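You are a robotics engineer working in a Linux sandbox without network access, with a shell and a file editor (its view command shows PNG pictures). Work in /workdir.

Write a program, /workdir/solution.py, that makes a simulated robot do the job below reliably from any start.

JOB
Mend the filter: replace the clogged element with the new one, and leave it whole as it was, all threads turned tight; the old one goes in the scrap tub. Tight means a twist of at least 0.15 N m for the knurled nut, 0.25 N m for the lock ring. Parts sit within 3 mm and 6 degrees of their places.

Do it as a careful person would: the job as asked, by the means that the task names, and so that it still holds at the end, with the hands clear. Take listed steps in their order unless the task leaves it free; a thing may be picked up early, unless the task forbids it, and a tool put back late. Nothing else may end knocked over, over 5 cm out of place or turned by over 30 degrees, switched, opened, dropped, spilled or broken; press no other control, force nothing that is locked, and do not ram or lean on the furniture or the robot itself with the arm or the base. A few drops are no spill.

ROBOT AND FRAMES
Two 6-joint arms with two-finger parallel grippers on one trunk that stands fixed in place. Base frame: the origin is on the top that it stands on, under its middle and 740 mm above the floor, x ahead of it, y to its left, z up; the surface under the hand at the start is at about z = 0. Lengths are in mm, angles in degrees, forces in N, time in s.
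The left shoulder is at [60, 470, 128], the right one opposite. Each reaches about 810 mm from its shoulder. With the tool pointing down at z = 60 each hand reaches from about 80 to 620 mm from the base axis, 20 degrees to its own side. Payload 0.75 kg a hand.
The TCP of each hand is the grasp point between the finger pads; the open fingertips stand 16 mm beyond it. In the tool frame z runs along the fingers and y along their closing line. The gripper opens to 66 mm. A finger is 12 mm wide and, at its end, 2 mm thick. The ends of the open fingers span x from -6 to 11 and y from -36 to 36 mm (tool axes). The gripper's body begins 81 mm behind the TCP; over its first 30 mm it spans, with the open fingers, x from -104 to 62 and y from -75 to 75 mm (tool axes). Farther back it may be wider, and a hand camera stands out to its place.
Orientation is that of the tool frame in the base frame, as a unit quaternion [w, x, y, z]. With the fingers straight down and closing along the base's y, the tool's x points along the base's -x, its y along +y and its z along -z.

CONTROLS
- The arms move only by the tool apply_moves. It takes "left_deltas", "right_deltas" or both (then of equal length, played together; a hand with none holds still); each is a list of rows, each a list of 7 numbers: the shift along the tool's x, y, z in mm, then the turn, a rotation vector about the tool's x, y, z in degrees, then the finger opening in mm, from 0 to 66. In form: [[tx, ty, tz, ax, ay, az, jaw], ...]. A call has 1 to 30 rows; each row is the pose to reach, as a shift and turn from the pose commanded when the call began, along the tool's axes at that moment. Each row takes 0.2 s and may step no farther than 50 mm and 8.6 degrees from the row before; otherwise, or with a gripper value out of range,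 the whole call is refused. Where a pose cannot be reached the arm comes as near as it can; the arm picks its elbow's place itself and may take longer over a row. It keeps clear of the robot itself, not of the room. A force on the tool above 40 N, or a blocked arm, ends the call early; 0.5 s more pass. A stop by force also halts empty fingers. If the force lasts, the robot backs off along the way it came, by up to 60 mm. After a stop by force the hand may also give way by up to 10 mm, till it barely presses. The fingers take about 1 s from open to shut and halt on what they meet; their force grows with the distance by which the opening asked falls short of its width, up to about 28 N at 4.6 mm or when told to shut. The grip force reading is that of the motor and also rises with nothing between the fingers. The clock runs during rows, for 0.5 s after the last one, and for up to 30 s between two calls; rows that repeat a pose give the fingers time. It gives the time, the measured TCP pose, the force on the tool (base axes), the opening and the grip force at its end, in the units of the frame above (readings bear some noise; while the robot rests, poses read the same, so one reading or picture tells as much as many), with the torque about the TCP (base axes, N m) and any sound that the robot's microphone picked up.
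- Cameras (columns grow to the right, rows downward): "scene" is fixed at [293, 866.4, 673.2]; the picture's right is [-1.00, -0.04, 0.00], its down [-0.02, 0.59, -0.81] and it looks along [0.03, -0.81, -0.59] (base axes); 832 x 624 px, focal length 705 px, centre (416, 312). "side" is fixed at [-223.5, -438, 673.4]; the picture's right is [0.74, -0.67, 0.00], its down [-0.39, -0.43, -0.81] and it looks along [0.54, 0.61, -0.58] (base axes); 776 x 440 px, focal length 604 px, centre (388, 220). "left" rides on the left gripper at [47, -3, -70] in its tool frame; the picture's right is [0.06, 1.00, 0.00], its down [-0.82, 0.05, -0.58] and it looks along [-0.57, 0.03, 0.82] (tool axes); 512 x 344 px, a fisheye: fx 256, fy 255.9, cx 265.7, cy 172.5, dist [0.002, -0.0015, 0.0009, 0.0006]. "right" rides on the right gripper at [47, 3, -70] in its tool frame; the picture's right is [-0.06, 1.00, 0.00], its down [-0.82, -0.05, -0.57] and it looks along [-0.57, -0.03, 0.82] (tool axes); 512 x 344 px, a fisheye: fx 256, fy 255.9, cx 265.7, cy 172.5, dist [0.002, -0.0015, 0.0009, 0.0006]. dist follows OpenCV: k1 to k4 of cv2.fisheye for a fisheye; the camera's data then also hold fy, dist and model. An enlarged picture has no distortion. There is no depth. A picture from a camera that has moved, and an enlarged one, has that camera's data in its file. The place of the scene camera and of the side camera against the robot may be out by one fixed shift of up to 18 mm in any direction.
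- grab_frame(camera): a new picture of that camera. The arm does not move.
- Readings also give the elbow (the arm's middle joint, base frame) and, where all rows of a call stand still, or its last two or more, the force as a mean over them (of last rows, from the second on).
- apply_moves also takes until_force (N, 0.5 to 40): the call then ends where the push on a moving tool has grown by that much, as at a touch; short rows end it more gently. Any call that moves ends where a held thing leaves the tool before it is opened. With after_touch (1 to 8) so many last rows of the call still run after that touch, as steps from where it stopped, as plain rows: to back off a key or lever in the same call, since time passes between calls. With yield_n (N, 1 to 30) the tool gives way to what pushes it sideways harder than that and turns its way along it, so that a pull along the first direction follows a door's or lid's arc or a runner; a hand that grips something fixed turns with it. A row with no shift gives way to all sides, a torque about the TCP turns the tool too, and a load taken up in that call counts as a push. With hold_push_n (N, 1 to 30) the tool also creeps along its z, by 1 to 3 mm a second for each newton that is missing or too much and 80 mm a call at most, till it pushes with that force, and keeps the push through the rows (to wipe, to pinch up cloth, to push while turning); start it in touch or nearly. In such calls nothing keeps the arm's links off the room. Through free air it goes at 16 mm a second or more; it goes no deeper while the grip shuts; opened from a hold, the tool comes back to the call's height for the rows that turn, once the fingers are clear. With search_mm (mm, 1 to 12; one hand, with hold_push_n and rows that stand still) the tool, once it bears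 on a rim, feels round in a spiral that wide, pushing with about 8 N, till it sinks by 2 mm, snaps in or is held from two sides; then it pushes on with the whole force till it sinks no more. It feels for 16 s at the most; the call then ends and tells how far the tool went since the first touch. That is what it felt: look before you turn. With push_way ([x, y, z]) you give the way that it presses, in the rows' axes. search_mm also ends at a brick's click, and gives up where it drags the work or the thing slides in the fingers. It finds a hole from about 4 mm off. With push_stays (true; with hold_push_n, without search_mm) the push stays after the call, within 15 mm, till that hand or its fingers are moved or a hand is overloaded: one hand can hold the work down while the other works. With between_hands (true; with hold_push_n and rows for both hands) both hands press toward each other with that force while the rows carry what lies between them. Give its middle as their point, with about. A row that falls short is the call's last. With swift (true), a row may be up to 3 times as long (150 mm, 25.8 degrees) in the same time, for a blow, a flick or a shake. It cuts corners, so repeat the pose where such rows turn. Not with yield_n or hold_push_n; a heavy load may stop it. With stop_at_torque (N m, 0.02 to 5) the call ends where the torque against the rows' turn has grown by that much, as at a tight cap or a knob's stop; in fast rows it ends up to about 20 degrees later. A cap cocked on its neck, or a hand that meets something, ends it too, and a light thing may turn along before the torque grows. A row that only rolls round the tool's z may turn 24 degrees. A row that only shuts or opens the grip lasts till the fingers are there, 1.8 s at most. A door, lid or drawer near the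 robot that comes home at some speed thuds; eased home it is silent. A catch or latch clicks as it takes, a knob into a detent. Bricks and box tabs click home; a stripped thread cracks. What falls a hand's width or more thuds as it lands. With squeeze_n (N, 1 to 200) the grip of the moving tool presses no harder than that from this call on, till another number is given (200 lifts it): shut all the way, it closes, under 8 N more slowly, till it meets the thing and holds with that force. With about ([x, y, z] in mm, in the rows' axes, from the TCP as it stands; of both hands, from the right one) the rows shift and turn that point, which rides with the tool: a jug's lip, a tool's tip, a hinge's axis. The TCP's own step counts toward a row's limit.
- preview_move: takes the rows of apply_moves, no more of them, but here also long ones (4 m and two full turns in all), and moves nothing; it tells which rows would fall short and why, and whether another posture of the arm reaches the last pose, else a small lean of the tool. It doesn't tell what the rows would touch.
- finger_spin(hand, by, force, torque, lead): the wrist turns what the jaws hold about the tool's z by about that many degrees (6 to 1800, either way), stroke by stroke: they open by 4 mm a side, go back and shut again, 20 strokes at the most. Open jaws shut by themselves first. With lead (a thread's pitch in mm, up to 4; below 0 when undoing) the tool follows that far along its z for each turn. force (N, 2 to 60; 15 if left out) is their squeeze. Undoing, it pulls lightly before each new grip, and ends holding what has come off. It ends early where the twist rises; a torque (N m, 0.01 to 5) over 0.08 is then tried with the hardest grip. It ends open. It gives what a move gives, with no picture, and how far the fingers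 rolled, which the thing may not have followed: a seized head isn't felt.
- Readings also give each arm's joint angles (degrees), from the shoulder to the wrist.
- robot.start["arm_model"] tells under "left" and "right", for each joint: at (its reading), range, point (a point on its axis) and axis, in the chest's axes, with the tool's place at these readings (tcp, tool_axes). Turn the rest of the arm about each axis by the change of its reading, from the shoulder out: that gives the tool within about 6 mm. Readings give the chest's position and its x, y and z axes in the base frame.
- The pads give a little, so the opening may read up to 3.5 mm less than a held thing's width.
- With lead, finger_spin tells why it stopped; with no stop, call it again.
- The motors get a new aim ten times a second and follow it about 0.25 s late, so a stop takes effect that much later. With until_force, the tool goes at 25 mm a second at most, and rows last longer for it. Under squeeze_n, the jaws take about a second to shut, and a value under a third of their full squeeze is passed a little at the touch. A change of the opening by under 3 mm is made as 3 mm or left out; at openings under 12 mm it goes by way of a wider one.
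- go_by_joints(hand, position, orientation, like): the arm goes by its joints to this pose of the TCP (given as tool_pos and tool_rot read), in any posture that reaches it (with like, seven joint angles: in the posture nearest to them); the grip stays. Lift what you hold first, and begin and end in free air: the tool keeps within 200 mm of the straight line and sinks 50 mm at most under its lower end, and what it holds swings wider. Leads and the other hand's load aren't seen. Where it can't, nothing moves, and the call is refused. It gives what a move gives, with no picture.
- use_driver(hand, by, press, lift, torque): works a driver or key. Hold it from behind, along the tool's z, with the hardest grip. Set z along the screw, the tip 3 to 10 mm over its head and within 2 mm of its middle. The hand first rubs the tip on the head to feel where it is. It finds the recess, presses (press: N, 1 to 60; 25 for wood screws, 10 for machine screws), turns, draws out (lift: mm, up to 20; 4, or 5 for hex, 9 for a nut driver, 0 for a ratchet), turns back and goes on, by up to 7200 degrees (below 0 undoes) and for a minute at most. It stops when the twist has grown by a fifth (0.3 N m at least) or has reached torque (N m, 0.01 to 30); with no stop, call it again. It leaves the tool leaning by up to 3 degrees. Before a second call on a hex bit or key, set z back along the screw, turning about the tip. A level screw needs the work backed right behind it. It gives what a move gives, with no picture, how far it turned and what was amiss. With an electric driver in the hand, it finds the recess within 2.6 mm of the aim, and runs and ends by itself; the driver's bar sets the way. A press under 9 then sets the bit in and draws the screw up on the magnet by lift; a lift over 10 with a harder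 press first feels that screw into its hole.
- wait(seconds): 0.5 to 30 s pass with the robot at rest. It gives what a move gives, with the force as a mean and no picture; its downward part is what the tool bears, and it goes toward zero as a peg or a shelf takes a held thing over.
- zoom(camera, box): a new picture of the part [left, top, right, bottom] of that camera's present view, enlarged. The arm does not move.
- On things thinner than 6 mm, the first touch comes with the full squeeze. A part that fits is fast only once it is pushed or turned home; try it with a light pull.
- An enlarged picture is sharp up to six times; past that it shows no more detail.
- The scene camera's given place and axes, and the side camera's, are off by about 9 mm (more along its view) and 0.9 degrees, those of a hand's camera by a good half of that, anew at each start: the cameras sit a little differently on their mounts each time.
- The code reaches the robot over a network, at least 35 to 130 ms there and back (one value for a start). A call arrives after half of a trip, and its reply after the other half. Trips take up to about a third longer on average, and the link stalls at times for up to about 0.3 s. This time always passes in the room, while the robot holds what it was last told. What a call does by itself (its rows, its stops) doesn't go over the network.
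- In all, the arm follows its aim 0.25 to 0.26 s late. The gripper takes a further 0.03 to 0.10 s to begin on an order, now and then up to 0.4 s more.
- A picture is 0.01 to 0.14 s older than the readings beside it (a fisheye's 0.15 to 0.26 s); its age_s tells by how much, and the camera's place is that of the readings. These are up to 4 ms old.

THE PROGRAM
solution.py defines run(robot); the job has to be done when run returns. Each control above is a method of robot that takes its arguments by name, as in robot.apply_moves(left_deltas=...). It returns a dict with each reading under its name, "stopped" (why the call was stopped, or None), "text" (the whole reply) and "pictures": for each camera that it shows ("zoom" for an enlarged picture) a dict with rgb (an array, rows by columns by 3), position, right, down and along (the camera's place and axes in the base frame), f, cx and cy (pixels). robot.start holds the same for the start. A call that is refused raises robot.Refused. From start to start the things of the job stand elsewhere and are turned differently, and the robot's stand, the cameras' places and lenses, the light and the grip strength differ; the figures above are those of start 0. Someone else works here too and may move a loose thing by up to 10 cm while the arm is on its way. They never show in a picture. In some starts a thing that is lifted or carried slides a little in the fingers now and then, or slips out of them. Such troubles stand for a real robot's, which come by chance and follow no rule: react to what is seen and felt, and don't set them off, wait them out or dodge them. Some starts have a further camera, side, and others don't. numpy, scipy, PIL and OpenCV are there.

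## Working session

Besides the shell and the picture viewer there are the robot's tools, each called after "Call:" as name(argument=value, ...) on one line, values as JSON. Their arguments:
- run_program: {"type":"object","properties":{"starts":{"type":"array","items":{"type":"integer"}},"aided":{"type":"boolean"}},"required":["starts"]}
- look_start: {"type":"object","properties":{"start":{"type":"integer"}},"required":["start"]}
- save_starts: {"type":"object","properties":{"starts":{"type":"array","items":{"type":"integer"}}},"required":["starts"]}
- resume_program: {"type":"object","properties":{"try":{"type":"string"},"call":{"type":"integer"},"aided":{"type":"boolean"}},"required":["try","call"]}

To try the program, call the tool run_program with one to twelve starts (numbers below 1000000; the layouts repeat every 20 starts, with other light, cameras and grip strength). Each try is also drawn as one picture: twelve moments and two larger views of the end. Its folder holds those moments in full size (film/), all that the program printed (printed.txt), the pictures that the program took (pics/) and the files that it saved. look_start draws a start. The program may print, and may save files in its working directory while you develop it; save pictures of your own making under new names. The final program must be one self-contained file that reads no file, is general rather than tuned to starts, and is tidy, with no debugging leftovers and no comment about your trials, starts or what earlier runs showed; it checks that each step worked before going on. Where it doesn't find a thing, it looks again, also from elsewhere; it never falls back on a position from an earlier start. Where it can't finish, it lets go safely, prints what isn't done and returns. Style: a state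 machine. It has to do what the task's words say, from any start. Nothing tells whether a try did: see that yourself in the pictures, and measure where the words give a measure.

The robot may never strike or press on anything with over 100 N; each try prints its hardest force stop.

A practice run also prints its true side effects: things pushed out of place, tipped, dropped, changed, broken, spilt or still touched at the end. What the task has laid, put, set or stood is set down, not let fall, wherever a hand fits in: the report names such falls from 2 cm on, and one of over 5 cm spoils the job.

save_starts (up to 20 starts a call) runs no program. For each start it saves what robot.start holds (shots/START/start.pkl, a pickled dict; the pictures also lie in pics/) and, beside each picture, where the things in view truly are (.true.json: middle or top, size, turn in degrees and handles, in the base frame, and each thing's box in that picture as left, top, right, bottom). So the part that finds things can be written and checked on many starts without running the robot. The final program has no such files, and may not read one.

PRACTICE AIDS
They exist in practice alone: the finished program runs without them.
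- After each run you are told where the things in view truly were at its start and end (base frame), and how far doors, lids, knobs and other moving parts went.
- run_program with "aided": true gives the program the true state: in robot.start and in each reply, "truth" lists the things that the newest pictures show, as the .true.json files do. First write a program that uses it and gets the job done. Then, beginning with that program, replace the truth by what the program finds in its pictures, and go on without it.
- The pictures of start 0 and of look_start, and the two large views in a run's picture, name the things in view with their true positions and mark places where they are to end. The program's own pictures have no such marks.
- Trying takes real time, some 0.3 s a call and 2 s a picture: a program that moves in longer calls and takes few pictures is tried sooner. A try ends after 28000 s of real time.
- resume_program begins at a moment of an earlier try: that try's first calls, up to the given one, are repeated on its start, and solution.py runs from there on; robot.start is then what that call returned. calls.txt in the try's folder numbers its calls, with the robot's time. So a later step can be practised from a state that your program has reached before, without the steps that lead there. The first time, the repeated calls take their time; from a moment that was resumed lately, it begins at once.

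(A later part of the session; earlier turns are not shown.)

```bash
cd /workdir && ls -la . src dev runs && cat src/a_geom.py && cat dev/lib0.py
```

```text
.:
total 40
drwxr-xr-x  8 agent agent 4096 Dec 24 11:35 .
drwxr-xr-x 22 root  root  4096 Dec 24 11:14 ..
drwxr-xr-x  2 agent agent 4096 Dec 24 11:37 dev
drwxr-xr-x  2 agent agent 4096 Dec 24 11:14 pics
drwxr-xr-x 12 agent agent 4096 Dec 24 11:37 runs
drwxr-xr-x 22 agent agent 4096 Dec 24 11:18 shots
-rw-r--r--  1 agent agent 6299 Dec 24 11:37 solution.py
drwxr-xr-x  2 agent agent 4096 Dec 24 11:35 src
drwxr-xr-x  3 agent agent 4096 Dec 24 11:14 start0

dev:
total 60
drwxr-xr-x 2 agent agent 4096 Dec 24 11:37 .
drwxr-xr-x 8 agent agent 4096 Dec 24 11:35 ..
-rw-r--r-- 1 agent agent 2251 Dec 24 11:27 cal1.py
-rw-r--r-- 1 agent agent 3033 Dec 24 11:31 cal2.py
-rw-r--r-- 1 agent agent 2071 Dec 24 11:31 cal3.py
-rw-r--r-- 1 agent agent 1408 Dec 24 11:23 e1.py
-rw-r--r-- 1 agent agent 1723 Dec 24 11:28 e2.py
-rw-r--r-- 1 agent agent 1165 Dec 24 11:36 e3.py
-rw-r--r-- 1 agent agent 1856 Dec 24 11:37 e4.py
-rw-r--r-- 1 agent agent 2010 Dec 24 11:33 fing.py
-rw-r--r-- 1 agent agent 4221 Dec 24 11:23 lib0.py
-rw-r--r-- 1 agent agent  600 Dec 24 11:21 mos.py
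-rw-r--r-- 1 agent agent 1139 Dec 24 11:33 sag.py
-rw-r--r-- 1 agent agent 3405 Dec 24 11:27 vis0.py

runs:
total 48
drwxr-xr-x 12 agent agent 4096 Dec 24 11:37 .
drwxr-xr-x  8 agent agent 4096 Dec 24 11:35 ..
drwxr-xr-x  4 agent agent 4096 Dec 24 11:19 002_start4
drwxr-xr-x  4 agent agent 4096 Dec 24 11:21 003_start0
drwxr-xr-x  4 agent agent 4096 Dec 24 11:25 004_start15
drwxr-xr-x  4 agent agent 4096 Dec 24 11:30 005_start15
drwxr-xr-x  4 agent agent 4096 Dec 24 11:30 005_start4
drwxr-xr-x  4 agent agent 4096 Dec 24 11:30 005_start9
drwxr-xr-x  4 agent agent 4096 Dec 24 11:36 006_start15
drwxr-xr-x  4 agent agent 4096 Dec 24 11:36 006_start4
drwxr-xr-x  4 agent agent 4096 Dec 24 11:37 007_start4
drwxr-xr-x  4 agent agent 4096 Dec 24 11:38 008_start4

src:
total 16
drwxr-xr-x 2 agent agent 4096 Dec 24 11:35 .
drwxr-xr-x 8 agent agent 4096 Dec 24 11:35 ..
-rw-r--r-- 1 agent agent 4443 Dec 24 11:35 a_geom.py
import numpy as np
import cv2

UP = np.array([0., 0., 1.])
DOWN = np.diag([-1., 1., -1.])


# ---------------------------------------------------------------- geometry

def turn(vec):
    """Rotation matrix of a rotation vector in degrees."""
    return cv2.Rodrigues(np.radians(np.asarray(vec, float)))[0]


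def turn_of(R):
    """Rotation vector, in degrees, of a rotation matrix."""
    w = np.array([R[2, 1] - R[1, 2], R[0, 2] - R[2, 0], R[1, 0] - R[0, 1]]) / 2
    s, c = np.linalg.norm(w), (np.trace(R) - 1) / 2
    if s < 1e-6 and c < 0:
        return np.degrees(cv2.Rodrigues(R)[0].ravel())
    return np.degrees(w * np.arctan2(s, c) / max(s, 1e-12))


def from_quat(q):
    w, *v = np.array(q, float) / np.linalg.norm(q)
    s = np.linalg.norm(v)
    return turn(np.array(v) * np.degrees(2 * np.arctan2(s, w)) / max(s, 1e-12))


def to_quat(R):
    v = np.radians(turn_of(R))
    a = np.linalg.norm(v)
    return [float(np.cos(a / 2)), *map(float, v * np.sin(a / 2) / max(a, 1e-12))]


def nearest_rotation(M):
    U, _, V = np.linalg.svd(M)
    return U @ V


def facing(yaw, tilt=0.):
    """Tool orientation with the fingers down, then raised by tilt toward the heading yaw."""
    return turn([0, 0, yaw]) @ turn([0, -tilt, 0]) @ DOWN


def heading(v):
    return float(np.degrees(np.arctan2(v[1], v[0])))


def along(yaw):
    return np.array([np.cos(np.radians(yaw)), np.sin(np.radians(yaw)), 0.])


def wrap(angle):
    return (angle + 180) % 360 - 180


def unit(v):
    return v / (np.linalg.norm(v, axis=-1, keepdims=True) + 1e-12)


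def at(xy, z):
    return np.array([xy[0], xy[1], z], float)


def flat(v):
    """Horizontal length."""
    return float(np.hypot(v[0], v[1]))


def solve(residual, x, sigma, soft=None, centre=None, rounds=4):
    """Gauss-Newton fit with a prior of width sigma; residuals beyond soft count ever less.

    Returns the fit and its information matrix."""
    x, sigma = np.array(x, float), np.asarray(sigma, float)
    centre = np.zeros(len(x)) if centre is None else centre
    steps = np.diag(np.minimum(sigma, 1) * 0.01)
    for _ in range(rounds):
        r = residual(x)
        J = np.array([(residual(x + d) - r) / d.sum() for d in steps]).T
        w = np.ones(len(r)) if soft is None else 1 / (1 + (r / soft) ** 2)
        H = J.T @ (J * w[:, None]) + np.diag(sigma ** -2.)
        x = x - np.linalg.solve(H, J.T @ (w * r) + (x - centre) / sigma ** 2)
    return x, H


class Chain:
    """Kinematics of one arm, from the model that the robot gives."""

    def __init__(self, model, chest):
        self.live = [k for k, a in enumerate(model['axis']) if any(a)]
        self.home = np.array(model['at'])[self.live]
        self.range = np.array(model['range'])[self.live]
        self.points = np.array(model['point'])[self.live] + chest
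        self.axes = unit(np.array(model['axis'])[self.live])
        self.tcp = np.array(model['tcp']) + chest
        self.tool = nearest_rotation(np.array(model['tool_axes']).T)
        self.shoulder = self.points[1]

    def frames(self, q):
        R, t, points, axes = np.eye(3), np.zeros(3), [], []
        for point, axis, angle in zip(self.points, self.axes, q - self.home):
            points.append(R @ point + t)
            axes.append(R @ axis)
            Q = turn(axis * angle)
            t, R = t + R @ (point - Q @ point), R @ Q
        return R @ self.tcp + t, R @ self.tool, np.array(points), np.array(axes)

    def pose(self, q):
        return self.frames(q)[:2]

    def joints(self, p, R, q):
        """Joint angles near q for the pose, or None if there are none."""
        for _ in range(40):
            p1, R1, points, axes = self.frames(q)
            e = np.r_[p - p1, 3 * turn_of(R @ R1.T)]
            if np.abs(e).max() < 0.005:
                return q
            J = np.r_[np.radians(np.cross(axes, p1 - points)).T, 3 * axes.T]
            dq = np.linalg.solve(J.T @ J + 1e-3 * np.eye(6), J.T @ e)
            q = q + dq * min(1, 20 / np.abs(dq).max())
        return None

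    def weight(self, q):
        """Rough gravity torque on each joint, in N m."""
        p, R, P, A = self.frames(q)
        masses = ((0.8, 0.3 * P[1] + 0.7 * P[2], 2), (0.8, (P[2] + P[4]) / 2, 3), (0.9, p - R @ [15, 0, 105], 6))
        torque = np.zeros(6)
        for mass, c, n in masses:
            d = (c - P[:n]) * mass * 9.81e-3
            torque[:n] += d[:, 0] * A[:n, 1] - d[:, 1] * A[:n, 0]
        return torque
import numpy as np, pickle, time
from scipy.spatial.transform import Rotation as Rot
from PIL import Image
np.set_printoptions(precision=2, suppress=True, linewidth=200)
DOWN = np.diag([-1., 1., -1.])
def Rz(a): return Rot.from_euler('z', a, degrees=True).as_matrix()
def Ry(a): return Rot.from_euler('y', a, degrees=True).as_matrix()
def Rx(a): return Rot.from_euler('x', a, degrees=True).as_matrix()
def ori(yaw=0, tilt=0): return Rz(yaw) @ Ry(-tilt) @ DOWN
def q2R(q): return Rot.from_quat([q[1], q[2], q[3], q[0]]).as_matrix()
def R2q(R):
    q = Rot.from_matrix(R).as_quat(); return [float(q[3]), float(q[0]), float(q[1]), float(q[2])]
def rv(R): return np.degrees(Rot.from_matrix(R).as_rotvec())
def vr(v): return Rot.from_rotvec(np.radians(v)).as_matrix()
LOG = []
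def save(): pickle.dump(LOG, open('log.pkl', 'wb'))
class Arm:
    def __init__(s, robot, side):
        s.robot, s.side = robot, side
        s.take(robot.start)
        s.cp, s.cR = s.p + [0, 0, 6], DOWN.copy()
        s.jaw = 66
    def take(s, r):
        if s.side + '_tool_pos' in r:
            s.r = r
            s.p = np.array(r[s.side + '_tool_pos']); s.R = q2R(r[s.side + '_tool_rot'])
            s.q = np.array(r[s.side + '_joint angles']); s.gap = r[s.side + '_finger_gap']
            s.F = np.array(r.get(s.side + '_mean force', r[s.side + '_ft_force'])); s.M = np.array(r[s.side + '_moment'])
        return r
    def show(s, tag=''):
        print(f"{tag:10s} t={s.r['time']:.1f} p={s.p} dp={s.p-s.cp} dR={rv(s.R@s.cR.T)} q={s.q} F={s.F} M={s.M} gap={s.gap} gf={s.r[s.side+'_finger_force']} {s.r['stopped'] or ''} {s.r.get('sound','')}")
        LOG.append(dict(kind='state', tag=tag, side=s.side, cp=s.cp.copy(), cR=s.cR.copy(), r={k: v for k, v in s.r.items() if k != 'pictures'}))
    def joints(s, p, R, **kw):
        s.take(s.robot.go_by_joints(hand=s.side, position=[float(x) for x in p], orientation=R2q(R), **kw))
        s.cp, s.cR = np.array(p, float), R.copy()
    def rows(s, poses, **kw):
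        while poses:
            part, poses = poses[:30], poses[30:]
            rows = [[*map(float, s.cR.T @ (p - s.cp)), *map(float, rv(s.cR.T @ R)), float(j)] for p, R, j in part]
            r = s.take(s.robot.apply_moves(**{s.side + '_deltas': rows}, **kw))
            s.cp, s.cR, s.jaw = np.array(part[-1][0], float), part[-1][1], part[-1][2]
            if r['stopped']: break
        return r
    def move(s, p=None, R=None, jaw=None, step=30, astep=7, hold=0, **kw):
        p = s.cp if p is None else np.array(p, float); R = s.cR if R is None else R
        jaw = s.jaw if jaw is None else jaw
        w = rv(s.cR.T @ R)
        n = max(1, int(np.ceil(max(np.linalg.norm(p - s.cp) / step, np.linalg.norm(w) / astep))))
        poses = [(s.cp + (p - s.cp) * k / n, s.cR @ vr(w * k / n), jaw) for k in range(1, n + 1)]
        return s.rows(poses + [poses[-1]] * hold, **kw)
    def zoom(s, box, tag='', cam=None):
        r = s.robot.zoom(camera=cam or s.side, box=[float(b) for b in box])
        LOG.append(dict(kind='pic', tag=tag, cam=cam or s.side, side=s.side, pic=r['pictures']['zoom'], truth=r.get('truth'), cp=s.cp.copy(), cR=s.cR.copy(), r={k: v for k, v in s.r.items() if k != 'pictures'}))
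        return r
def proj_fish(cam, P):
    d = np.asarray(P, float) - cam['position']
    x, y, z = d @ cam['right'], d @ cam['down'], d @ cam['along']
    if cam.get('model') != 'fisheye': return np.array([cam['cx'] + cam['f'] * x / z, cam['cy'] + cam['f'] * y / z])
    r = np.hypot(x, y); th = np.arctan2(r, z)
    return np.array([cam['cx'] + cam['f'] * th * x / r, cam['cy'] + cam['f'] * th * y / r])
def hand_cam(robot, arm):
    c0 = robot.start['pictures'][arm.side]
    p0 = np.array(robot.start[arm.side + '_tool_pos']); R0 = q2R(robot.start[arm.side + '_tool_rot'])
    T = arm.R @ R0.T
    c = dict(c0); c['position'] = arm.p + T @ (c0['position'] - p0)
    for k in ('right', 'down', 'along'): c[k] = T @ c0[k]
    return c
def truth(r, name):
    for t in r.get('truth') or []:
        if t['name'] == name and 'centre' in t: return t
def tshow(r, *names):
    for n in names:
        t = truth(r, n); print('    truth', n, t and (t['centre'], 'yaw', t['yaw'], 'tilt', t['tilt'], t['foot_top_z']))
```

```bash
cd /workdir && cat dev/vis0.py && cat dev/cal2.py && cat dev/cal3.py && cat dev/fing.py && cat dev/mos.py
```

```text
import numpy as np, cv2, pickle
from scipy.spatial.transform import Rotation as Rot
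from scipy.ndimage import map_coordinates
from scipy.optimize import least_squares
np.set_printoptions(precision=2, suppress=True, linewidth=200)
def rv(R): return np.degrees(Rot.from_matrix(R).as_rotvec())
def vr(v): return Rot.from_rotvec(np.radians(v)).as_matrix()
def q2R(q): return Rot.from_quat([q[1], q[2], q[3], q[0]]).as_matrix()
def ortho(M):
    U,_,V=np.linalg.svd(M); return U@V
class View:
    def __init__(s,pic):
        s.rgb=pic['rgb']; s.f,s.c=pic['f'],np.array([pic['cx'],pic['cy']])-0.5
        s.p=np.array(pic['position']); s.R=ortho(np.array([pic['right'],pic['down'],pic['along']]).T)
        s.im=s.rgb.astype(np.float32)
        L=np.log(cv2.GaussianBlur(s.im,(0,0),0.8)+8)
        s.u,s.v=L[...,0]-L[...,1],L[...,2]-L[...,1]
        g=(s.u<-0.12)&(s.v<0.1)&(s.v>-0.4)
        s.u0,s.v0=np.median(s.u[g]),np.median(s.v[g])
        s.u=s.u-s.u0; s.v=s.v-s.v0
        s.green=((np.hypot(s.u,s.v)<0.13)).astype(np.float32)
        s.blue=((s.v>0.25)&(s.u<0.15)).astype(np.float32)
        s.orange=((s.u>0.6)&(s.v<-0.1)).astype(np.float32)
    def proj(s,P,p=None,R=None):
        d=(P-(s.p if p is None else p))@(s.R if R is None else R)
        return s.c+s.f*d[...,:2]/np.maximum(d[...,2:],1)
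def samp(img,xy):
    return cv2.remap(img,xy[...,0].astype(np.float32),xy[...,1].astype(np.float32),cv2.INTER_LINEAR,borderMode=cv2.BORDER_CONSTANT,borderValue=0)
def find_edges(V,xy,n,inside,outside,w):
    t=np.arange(-w-6,w+6.01,0.5); pts=xy[:,None]+n[:,None]*t[None,:,None]
    a,b=samp(inside,pts),samp(outside,pts)
    k=len(t); idx=np.arange(12,k-12)
    ca,cb=np.cumsum(a,1),np.cumsum(b,1)
    sc=np.minimum(ca[:,idx-3]-ca[:,idx-9],cb[:,idx+9]-cb[:,idx+3])/6
    col=samp(V.im,pts)
    gr=np.linalg.norm(col[:,idx+2]-col[:,idx-2],axis=2)
    j=np.argmax((sc>0.6)*(gr+20)*(1-0.3*np.abs(t[idx])/w),1); ok=sc[np.arange(len(xy)),j]>0.6
    off=np.zeros(len(xy))
    for i in np.nonzero(ok)[0]:
        m=idx[j[i]]; ci,co=col[i,m-7:m-3].mean(0),col[i,m+4:m+8].mean(0)
        d=co-ci; y=(col[i,m-4:m+5]-ci)@d/(d@d+1e-6)
        off[i]=t[m]+ (np.sum(1-np.clip(y,0,1))-4.5)*0.5
    return off,ok
def seg(A,B,n): 
    t=(np.arange(n)+.5)[:,None]/n; A,B=np.array(A,float),np.array(B,float); return A+(B-A)*t
def base_curves(c,D):
    a,b,t,tw,tl,tt=D['a'],D['b'],D['t'],D['tw'],D['tl'],D['tt']
    P,O=[],[]
    def face(A,B,N,h,n):
        A,B,N=np.array(A,float),np.array(B,float),np.array(N,float)
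        z=0 if (c[:2]-A)@N>0 else h
        p=seg([*A,z],[*B,z],n); P.append(p); O.append(np.c_[np.tile([*(B-A)/np.linalg.norm(B-A),0],(n,1)),np.tile([*N,-1e3 if z==0 else 0],(n,1))])
    for s in (1,-1):
        face([s*a,-b+3],[s*a,b-3],[s,0],t,30)
        face([-a+3,s*b],[-tw-3,s*b],[0,s],t,12); face([tw+3,s*b],[a-3,s*b],[0,s],t,12)
        face([-tw+2,s*tl],[tw-2,s*tl],[0,s],tt,8)
        for r in (1,-1): face([r*tw,s*(b+3)],[r*tw,s*(tl-2)],[r,0],tt,6)
    O=np.vstack(O); O[:,5]=0
    return np.vstack(P),O[:,:3],O[:,3:]
def circle(c,r,n,sign=1):
    a=np.arange(n)*2*np.pi/n; N=np.c_[np.cos(a),np.sin(a),0*a]
    return np.array(c)+r*N,np.c_[-N[:,1],N[:,0],0*a],N*sign
def normals(V,P,T,N,p,R):
    xy=V.proj(P,p,R); t=V.proj(P+0.1*T,p,R)-xy; t/=np.linalg.norm(t,axis=1,keepdims=True)+1e-9
    n=np.c_[t[:,1],-t[:,0]]; o=V.proj(P+0.1*N,p,R)-xy
    return xy,n*np.sign((n*o).sum(1))[:,None]
import sys; sys.path.insert(0,'/workdir/dev')
from vis0 import *
D=dict(a=55,b=60,t=10,tw=11.5,tl=83,tt=4,gr=26.3,gz=167,hr=11)
def curves(c,D):
    P,T,N=base_curves(c,D); g=circle([0,0,D['gz']],D['gr'],90); h=circle([0,0,D['gz']],D['hr'],40,-1)
    S=[]
    d=np.hypot(*c[:2]); a0=np.arctan2(c[1],c[0])
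    for s in (1,-1):
        a=a0+s*np.arccos(min(D['gr']/d,1)); n=np.array([np.cos(a),np.sin(a),0])
        p=seg(n*D['gr']+[0,0,142],n*D['gr']+[0,0,162],16); S.append((p,np.tile([0,0,1.],(16,1)),np.tile(n,(16,1))))
    return [(P,T,N),g,h,*S]
def measure(V,p,R,w):
    out=[]
    for k,(P,T,N) in enumerate(curves(p,D)):
        xy,n=normals(V,P,T,N,p,R)
        off,ok=find_edges(V,xy,n,V.blue if k==0 else V.orange,V.green if k==0 else 1-V.orange,w)
        ok&=(xy>8).all(1)&(xy<503).all(1)
        if k==1: ok&=(((p-P)*N).sum(1)<0)&(p[2]>200)
        if k==2: ok&=(((p-P)*N).sum(1)<0)&(p[2]>210)
        if k>2: ok&=np.hypot(*p[:2])>60
        out.append((xy+n*off[:,None],n,ok))
    return out
def res(V,p,R,D,M,p0):
    return np.concatenate([((V.proj(c[0],p,R)-m[0])*m[1]).sum(1)[m[2]] for c,m in zip(curves(p0,D),M)])
ALL=[]
for s,F in ((15,[320,150,0]),(4,[320,50,0]),(9,[270,150,0])):
    F=np.array(F,float); log=pickle.load(open(f'runs/005_start{s}/log.pkl','rb'))
    pics=[e for e in log if e['kind']=='pic' and 'jaw' not in e['tag']]
    x=np.zeros(6)
    for k,e in enumerate(pics):
        V=View(e['pic']); x0=x.copy()
        for w in ((60,60,40,25,12,6,4) if k==0 else (40,25,12,6,4)):
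            p,R=V.p-F+x[:3],vr(x[3:])@V.R; M=measure(V,p,R,w)
            r=least_squares(lambda y:np.r_[res(V,V.p-F+y[:3],vr(y[3:])@V.R,D,M,p),(y-x0)*0.02*w],x,loss='cauchy',f_scale=w/6); x=r.x
        good=np.median(np.abs(r.fun))<0.6 and len(r.fun)>80
        if good: ALL.append(dict(s=s,F=F,V=V,x=x.copy(),e=e))
        else: print('bad',s,e['tag'],x,len(r.fun),np.median(np.abs(r.fun))); x=x0
keys=['b','t','tw','tl','tt','gr','hr','gz']
for it in range(8):
    H=np.zeros((len(keys),)*2); g=np.zeros(len(keys)); E=[]
    for A in ALL:
        V,F=A['V'],A['F']; x=A['x']; p=V.p-F+x[:3]; M=measure(V,p,vr(x[3:])@V.R,4)
        f=lambda y:res(V,V.p-F+y[:3],vr(y[3:6])@V.R,dict(D,**dict(zip(keys,y[6:]))),M,p)
        d=np.array([D[k] for k in keys])
        A['x']=x=least_squares(lambda z:f(np.r_[z,d]),x,loss='cauchy',f_scale=0.4).x
        y=np.r_[x,d]; r=f(y); J=np.array([(f(y+1e-3*e)-r)/1e-3 for e in np.eye(len(y))]).T; W=1/(1+(r/0.4)**2)
        HH=J.T@(J*W[:,None]); gg=J.T@(W*r); K=HH[6:,:6]@np.linalg.inv(HH[:6,:6]); H+=HH[6:,6:]-K@HH[:6,6:]; g+=gg[6:]-K@gg[:6]; E.append(np.median(np.abs(r))); A['cov']=np.linalg.inv(HH[:6,:6])*0.3**2
    D.update(zip(keys,d-np.linalg.solve(H,g))); print({k:round(float(v),2) for k,v in D.items()},np.mean(E))
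for A in ALL:
    V=A['V']; A['p']=V.p+A['x'][:3]; A['R']=vr(A['x'][3:])@V.R; A['p0'],A['R0']=V.p,V.R; del A['V']
    A['r']=A['e']['r']; A['tag']=A['e']['tag']; A['cp'],A['cR']=A['e']['cp'],A['e']['cR']; del A['e']
pickle.dump(ALL,open('/tmp/all.pkl','wb'))
import sys; sys.path.insert(0,'/workdir/dev')
from vis0 import *
ALL=pickle.load(open('/tmp/all.pkl','rb'))
am=pickle.load(open('shots/0/start.pkl','rb'))['arm_model']['left']
J=[0,1,3,4,5,6]
at=np.array(am['at'])[J]; pt=np.array(am['point'])[J]+[0,0,128]; ax=np.array(am['axis'])[J]; ax/=np.linalg.norm(ax,axis=1)[:,None]
def fk(q,full=False):
    R=np.eye(3); t=np.zeros(3); P=[];A=[]
    for k in range(6):
        P.append(R@pt[k]+t); A.append(R@ax[k])
        Q=vr(ax[k]*(q[k]-at[k])); t=t+R@(pt[k]-Q@pt[k]); R=R@Q
    p,R=R@(np.array(am['tcp'])+[0,0,128])+t,R@ortho(np.array(am['tool_axes']).T)
    return (p,R,np.array(P),np.array(A)) if full else (p,R)
def grav(q):
    p,R,P,A=fk(q,True)
    ms=[(0.8,P[1]+(P[2]-P[1])*0.7,2),(0.8,(P[2]+P[4])/2,3),(0.9,p-R[:,2]*105-R[:,0]*15,6)]
    return np.array([sum(np.cross((c-P[k])/1000,[0,0,-9.81*m])@A[k] for m,c,n in ms if k<n) for k in range(6)])
for s in (15,4,9):
    S=[A for A in ALL if A['s']==s]
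    for A in S:
        A['q']=np.array(A['r']['left_joint angles'])[J]; A['g']=grav(A['q'])
    print(s,len(S),'fk err',np.abs([fk(A['q'])[0]-A['r']['left_tool_pos'] for A in S]).max(0))
    def f(y,show=False):
        out=[]
        for A in S:
            p0,R0=fk(A['q']); p1,R1=fk(A['q']+y[:6]+np.r_[0,y[12:16],0]*A['g'])
            cp=p1+R1@(R0.T@(A['p0']-p0)+y[6:9]); cR=R1@vr(y[9:12])@R0.T@A['R0']
            cp=vr([y[19],y[20],0])@(cp-[60,470,128])+[60,470,128]+y[16:19]; cR=vr([y[19],y[20],0])@cR
            r=np.r_[A['p']-cp,rv(A['R']@cR.T)]
            if show: print('   ',A['tag'].ljust(20),r,np.sqrt(np.diag(A['cov'])))
            out.append(r/np.sqrt(np.diag(A['cov'])*4+np.r_[[.3**2]*3,[.1**2]*3]))
        return np.r_[np.concatenate(out),y/sig]
    for name,sig in (('offs',np.r_[[4]*6,[5]*3,[1]*3,[1e-3]*4,[1e-3]*5]),('offs+flex',np.r_[[4]*6,[5]*3,[1]*3,[1]*4,[1e-3]*5]),('all',np.r_[[4]*6,[5]*3,[1]*3,[1]*4,[5]*3,1,1])):
        r=least_squares(f,np.zeros(21),loss='soft_l1',x_scale=sig); print(name,round(r.cost,1),r.x[:6],r.x[6:9],r.x[9:12],r.x[12:16],r.x[16:])
    if s==15: f(r.x,True)
import sys; sys.path.insert(0,'/workdir/dev')
from vis0 import *
MOUNT={15:([0.7,-1.67,-8.75],[-0.09,-0.32,-0.16]),4:([3.39,1.14,-7.88],[-0.36,0.41,-0.25]),9:([0.64,2.17,3.22],[0.18,0.94,-0.15])}
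def corners(V):
    g=V.im[...,1]; m=cv2.resize(g,None,fx=4,fy=4,interpolation=cv2.INTER_CUBIC)<0.5*(np.median(g[V.green>0])+35)
    m=cv2.morphologyEx(m.astype(np.uint8),cv2.MORPH_OPEN,np.ones((3,3)))
    cs=sorted(cv2.findContours(m,cv2.RETR_EXTERNAL,cv2.CHAIN_APPROX_NONE)[0],key=cv2.contourArea)[-2:]
    cs=sorted(cs,key=lambda c:c[:,0,0].mean()); out=[]
    for c,s in zip(cs,(1,-1)):
        c=(c[:,0]+.5)/4-.5
        A=c[np.argmax(s*c[:,0]*0.8-c[:,1])]; near=c[np.linalg.norm(c-A,axis=1)<120]
        B=near[np.argmax(near@np.array([s*1,0.12+(-0.06 if s==1 else 0.06)*-1]))]
        # outer and inner far points
        O=c[(c[:,1]<A[1]+60)]; O=O[np.argmin(np.abs(s*(A[0]-O[:,0])-65)+0.01*O[:,1])]
        I=c[np.abs(c[:,1]-(B[1]+150))<0.3]; I=I[np.argmax(s*I[:,0])]
        out.append([A,B,O,I])
    return np.array(out)
for s in (15,4,9):
    log=pickle.load(open(f'runs/005_start{s}/log.pkl','rb'))
    obs=[]
    for e in log:
        if e['kind']=='pic' and 'jaw' in e['tag'] and e['tag']!='jaw 0':
            V=View(e['pic']); r=e['r']; R=q2R(r['left_tool_rot']); p=np.array(r['left_tool_pos'])
            cp=R.T@(V.p-p); cR=R.T@V.R
            if e['tag']=='jaw 66': print(s,'nominal',cp,cR.T.ravel().round(3))
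            obs.append((V,cp+MOUNT[s][0],vr(MOUNT[s][1])@cR,r['left_finger_gap'],corners(V)))
    for k in (0,1):
        def f(y): return np.concatenate([V.proj(np.array([y[0],y[1]+sg*(gap/2+y[3]),y[2]]),cp,cR)-C[i,k] for V,cp,cR,gap,C in obs for i,sg in enumerate((-1,1))])
        r=least_squares(f,[0,0,16,0]); print('  corner',k,r.x,np.abs(r.fun).max().round(2))
    V,cp,cR,gap,C=obs[1]
    for k in (2,3):
        for i,sg in enumerate((-1,1)):
            d=cR@np.r_[(C[i,k]-V.c)/V.f,1]; print('   ray',k,sg,[ (cp+d*(sg*(gap/2+o)-cp[1])/d[1]-[0,sg*gap/2,0]) for o in (0,2,4)])
import sys
from PIL import Image, ImageDraw
def mos(files, out, cols=3, w=600):
    ims=[Image.open(f).convert('RGB') for f in files]
    ims=[i.resize((w,int(i.height*w/i.width)),Image.LANCZOS) for i in ims]
    h=max(i.height for i in ims); rows=(len(ims)+cols-1)//cols
    W=Image.new('RGB',(w*min(cols,len(ims)),h*rows))
    for k,(i,f) in enumerate(zip(ims,files)):
        ImageDraw.Draw(i).text((4,4),f.split('/')[-1],fill=(255,255,0))
        W.paste(i,((k%cols)*w,(k//cols)*h))
    W.save(out)
if __name__=='__main__':
    mos(sys.argv[3:], '/tmp/m.png', int(sys.argv[1]), int(sys.argv[2]))
```

View /workdir/start0/pics/000_scene.png

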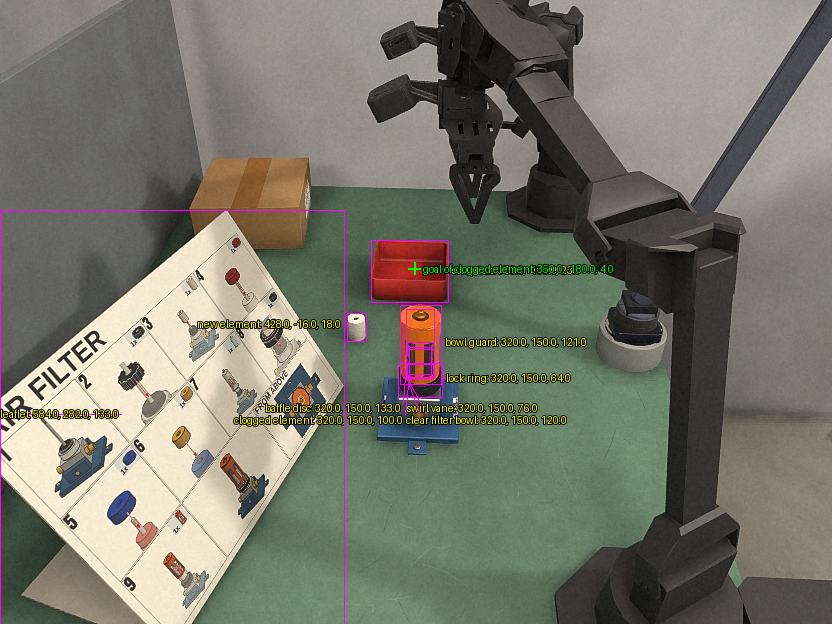

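```bash
cd /workdir && ls runs/002_start4/pics runs/005_start4/pics | head -80; cat shots/0/pics/*scene*.true.json | head -c 5000; ls shots/0/pics
```

```text
runs/002_start4/pics:
000_left.json
000_left.png
000_right.json
000_right.png
000_scene.json
000_scene.png
000_side.json
000_side.png
001_zoom.json
001_zoom.png
002_zoom.json
002_zoom.png
003_zoom.json
003_zoom.png
004_zoom.json
004_zoom.png
005_zoom.json
005_zoom.png
006_zoom.json
006_zoom.png
007_zoom.json
007_zoom.png
008_zoom.json
008_zoom.png

runs/005_start4/pics:
000_left.json
000_left.png
000_right.json
000_right.png
000_scene.json
000_scene.png
000_side.json
000_side.png
006_zoom.json
006_zoom.png
009_zoom.json
009_zoom.png
013_zoom.json
013_zoom.png
017_zoom.json
017_zoom.png
020_zoom.json
020_zoom.png
024_zoom.json
024_zoom.png
027_zoom.json
027_zoom.png
033_zoom.json
033_zoom.png
036_zoom.json
036_zoom.png
040_zoom.json
040_zoom.png
044_zoom.json
044_zoom.png
048_zoom.json
048_zoom.png
051_zoom.json
051_zoom.png
056_zoom.json
056_zoom.png
060_zoom.json
060_zoom.png
063_zoom.json
063_zoom.png
068_zoom.json
068_zoom.png
072_zoom.json
072_zoom.png
075_zoom.json
075_zoom.png
080_zoom.json
080_zoom.png
084_zoom.json
084_zoom.png
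087_zoom.json
087_zoom.png
093_zoom.json
{"time_s": 0.0, "things": [{"name": "swirl vane", "centre": [320.0, 150.0, 76.0], "size": [35.0, 35.0, 12.0], "yaw": -90.0, "tilt": 0, "foot_top_z": [70.0, 82.0], "box": [407, 364, 433, 378]}, {"name": "new element", "centre": [428.0, -16.0, 18.0], "size": [28.0, 28.0, 36.0], "yaw": 24.0, "tilt": 0, "foot_top_z": [0.0, 36.0], "box": [347, 313, 366, 341]}, {"name": "end seal", "centre": [320.0, 150.0, 122.0], "size": [27.0, 27.0, 9.0], "yaw": -90.0, "tilt": 0, "foot_top_z": [118.0, 127.0]}, {"name": "baffle disc", "centre": [320.0, 150.0, 133.0], "size": [35.0, 35.0, 12.0], "yaw": -90.0, "tilt": 0, "foot_top_z": [127.0, 139.0], "box": [407, 342, 434, 349]}, {"name": "clear filter bowl", "centre": [320.0, 150.0, 120.0], "size": [50.0, 50.0, 112.0], "yaw": -90.0, "tilt": 0, "foot_top_z": [64.0, 176.0], "box": [406, 309, 434, 377]}, {"name": "knurled nut", "centre": [320.0, 150.0, 145.0], "size": [25.0, 25.0, 13.0], "yaw": -90.0, "tilt": 0, "foot_top_z": [139.0, 152.0]}, {"name": "lock ring", "centre": [320.0, 150.0, 64.0], "size": [59.0, 59.0, 19.0], "yaw": -90.0, "tilt": 0, "foot_top_z": [55.0, 74.0], "box": [398, 363, 442, 397]}, {"name": "bowl guard", "centre": [320.0, 150.0, 121.0], "size": [52.0, 52.0, 92.0], "yaw": -90.0, "tilt": 0, "foot_top_z": [75.0, 167.0], "box": [400, 305, 441, 384]}, {"name": "clogged element", "centre": [320.0, 150.0, 100.0], "size": [28.0, 28.0, 36.0], "yaw": -90.0, "tilt": 0, "foot_top_z": [82.0, 118.0], "box": [409, 347, 431, 374]}, {"name": "scrap tub", "top": [350.0, -180.0, 4.0], "size": [114.0, 114.0], "yaw": -90.0}, {"name": "scrap tub", "centre": [350.0, -180.0, 23.0], "size": [130.0, 130.0, 45.0], "yaw": -90.0, "tilt": 0, "foot_top_z": [0.0, 45.0], "box": [371, 240, 448, 302]}, {"name": "leaflet",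 "centre": [584.0, 282.0, 133.0], "size": [420.0, 193.0, 265.0], "yaw": -106.0, "tilt": 0, "foot_top_z": [0.0, 265.0], "box": [0, 210, 344, 624]}]}000_left.json
000_left.png
000_left.true.json
000_right.json
000_right.png
000_right.true.json
000_scene.json
000_scene.png
000_scene.true.json
000_side.json
000_side.png
000_side.true.json
```

```bash
cd /workdir && python3 dev/mos.py 3 640 runs/002_start4/pics/00[1-6]_zoom.png && cp /tmp/m.png /tmp/m1.png && python3 dev/mos.py 6 320 runs/005_start4/pics/*_zoom.png
```

```text
(no output)
```

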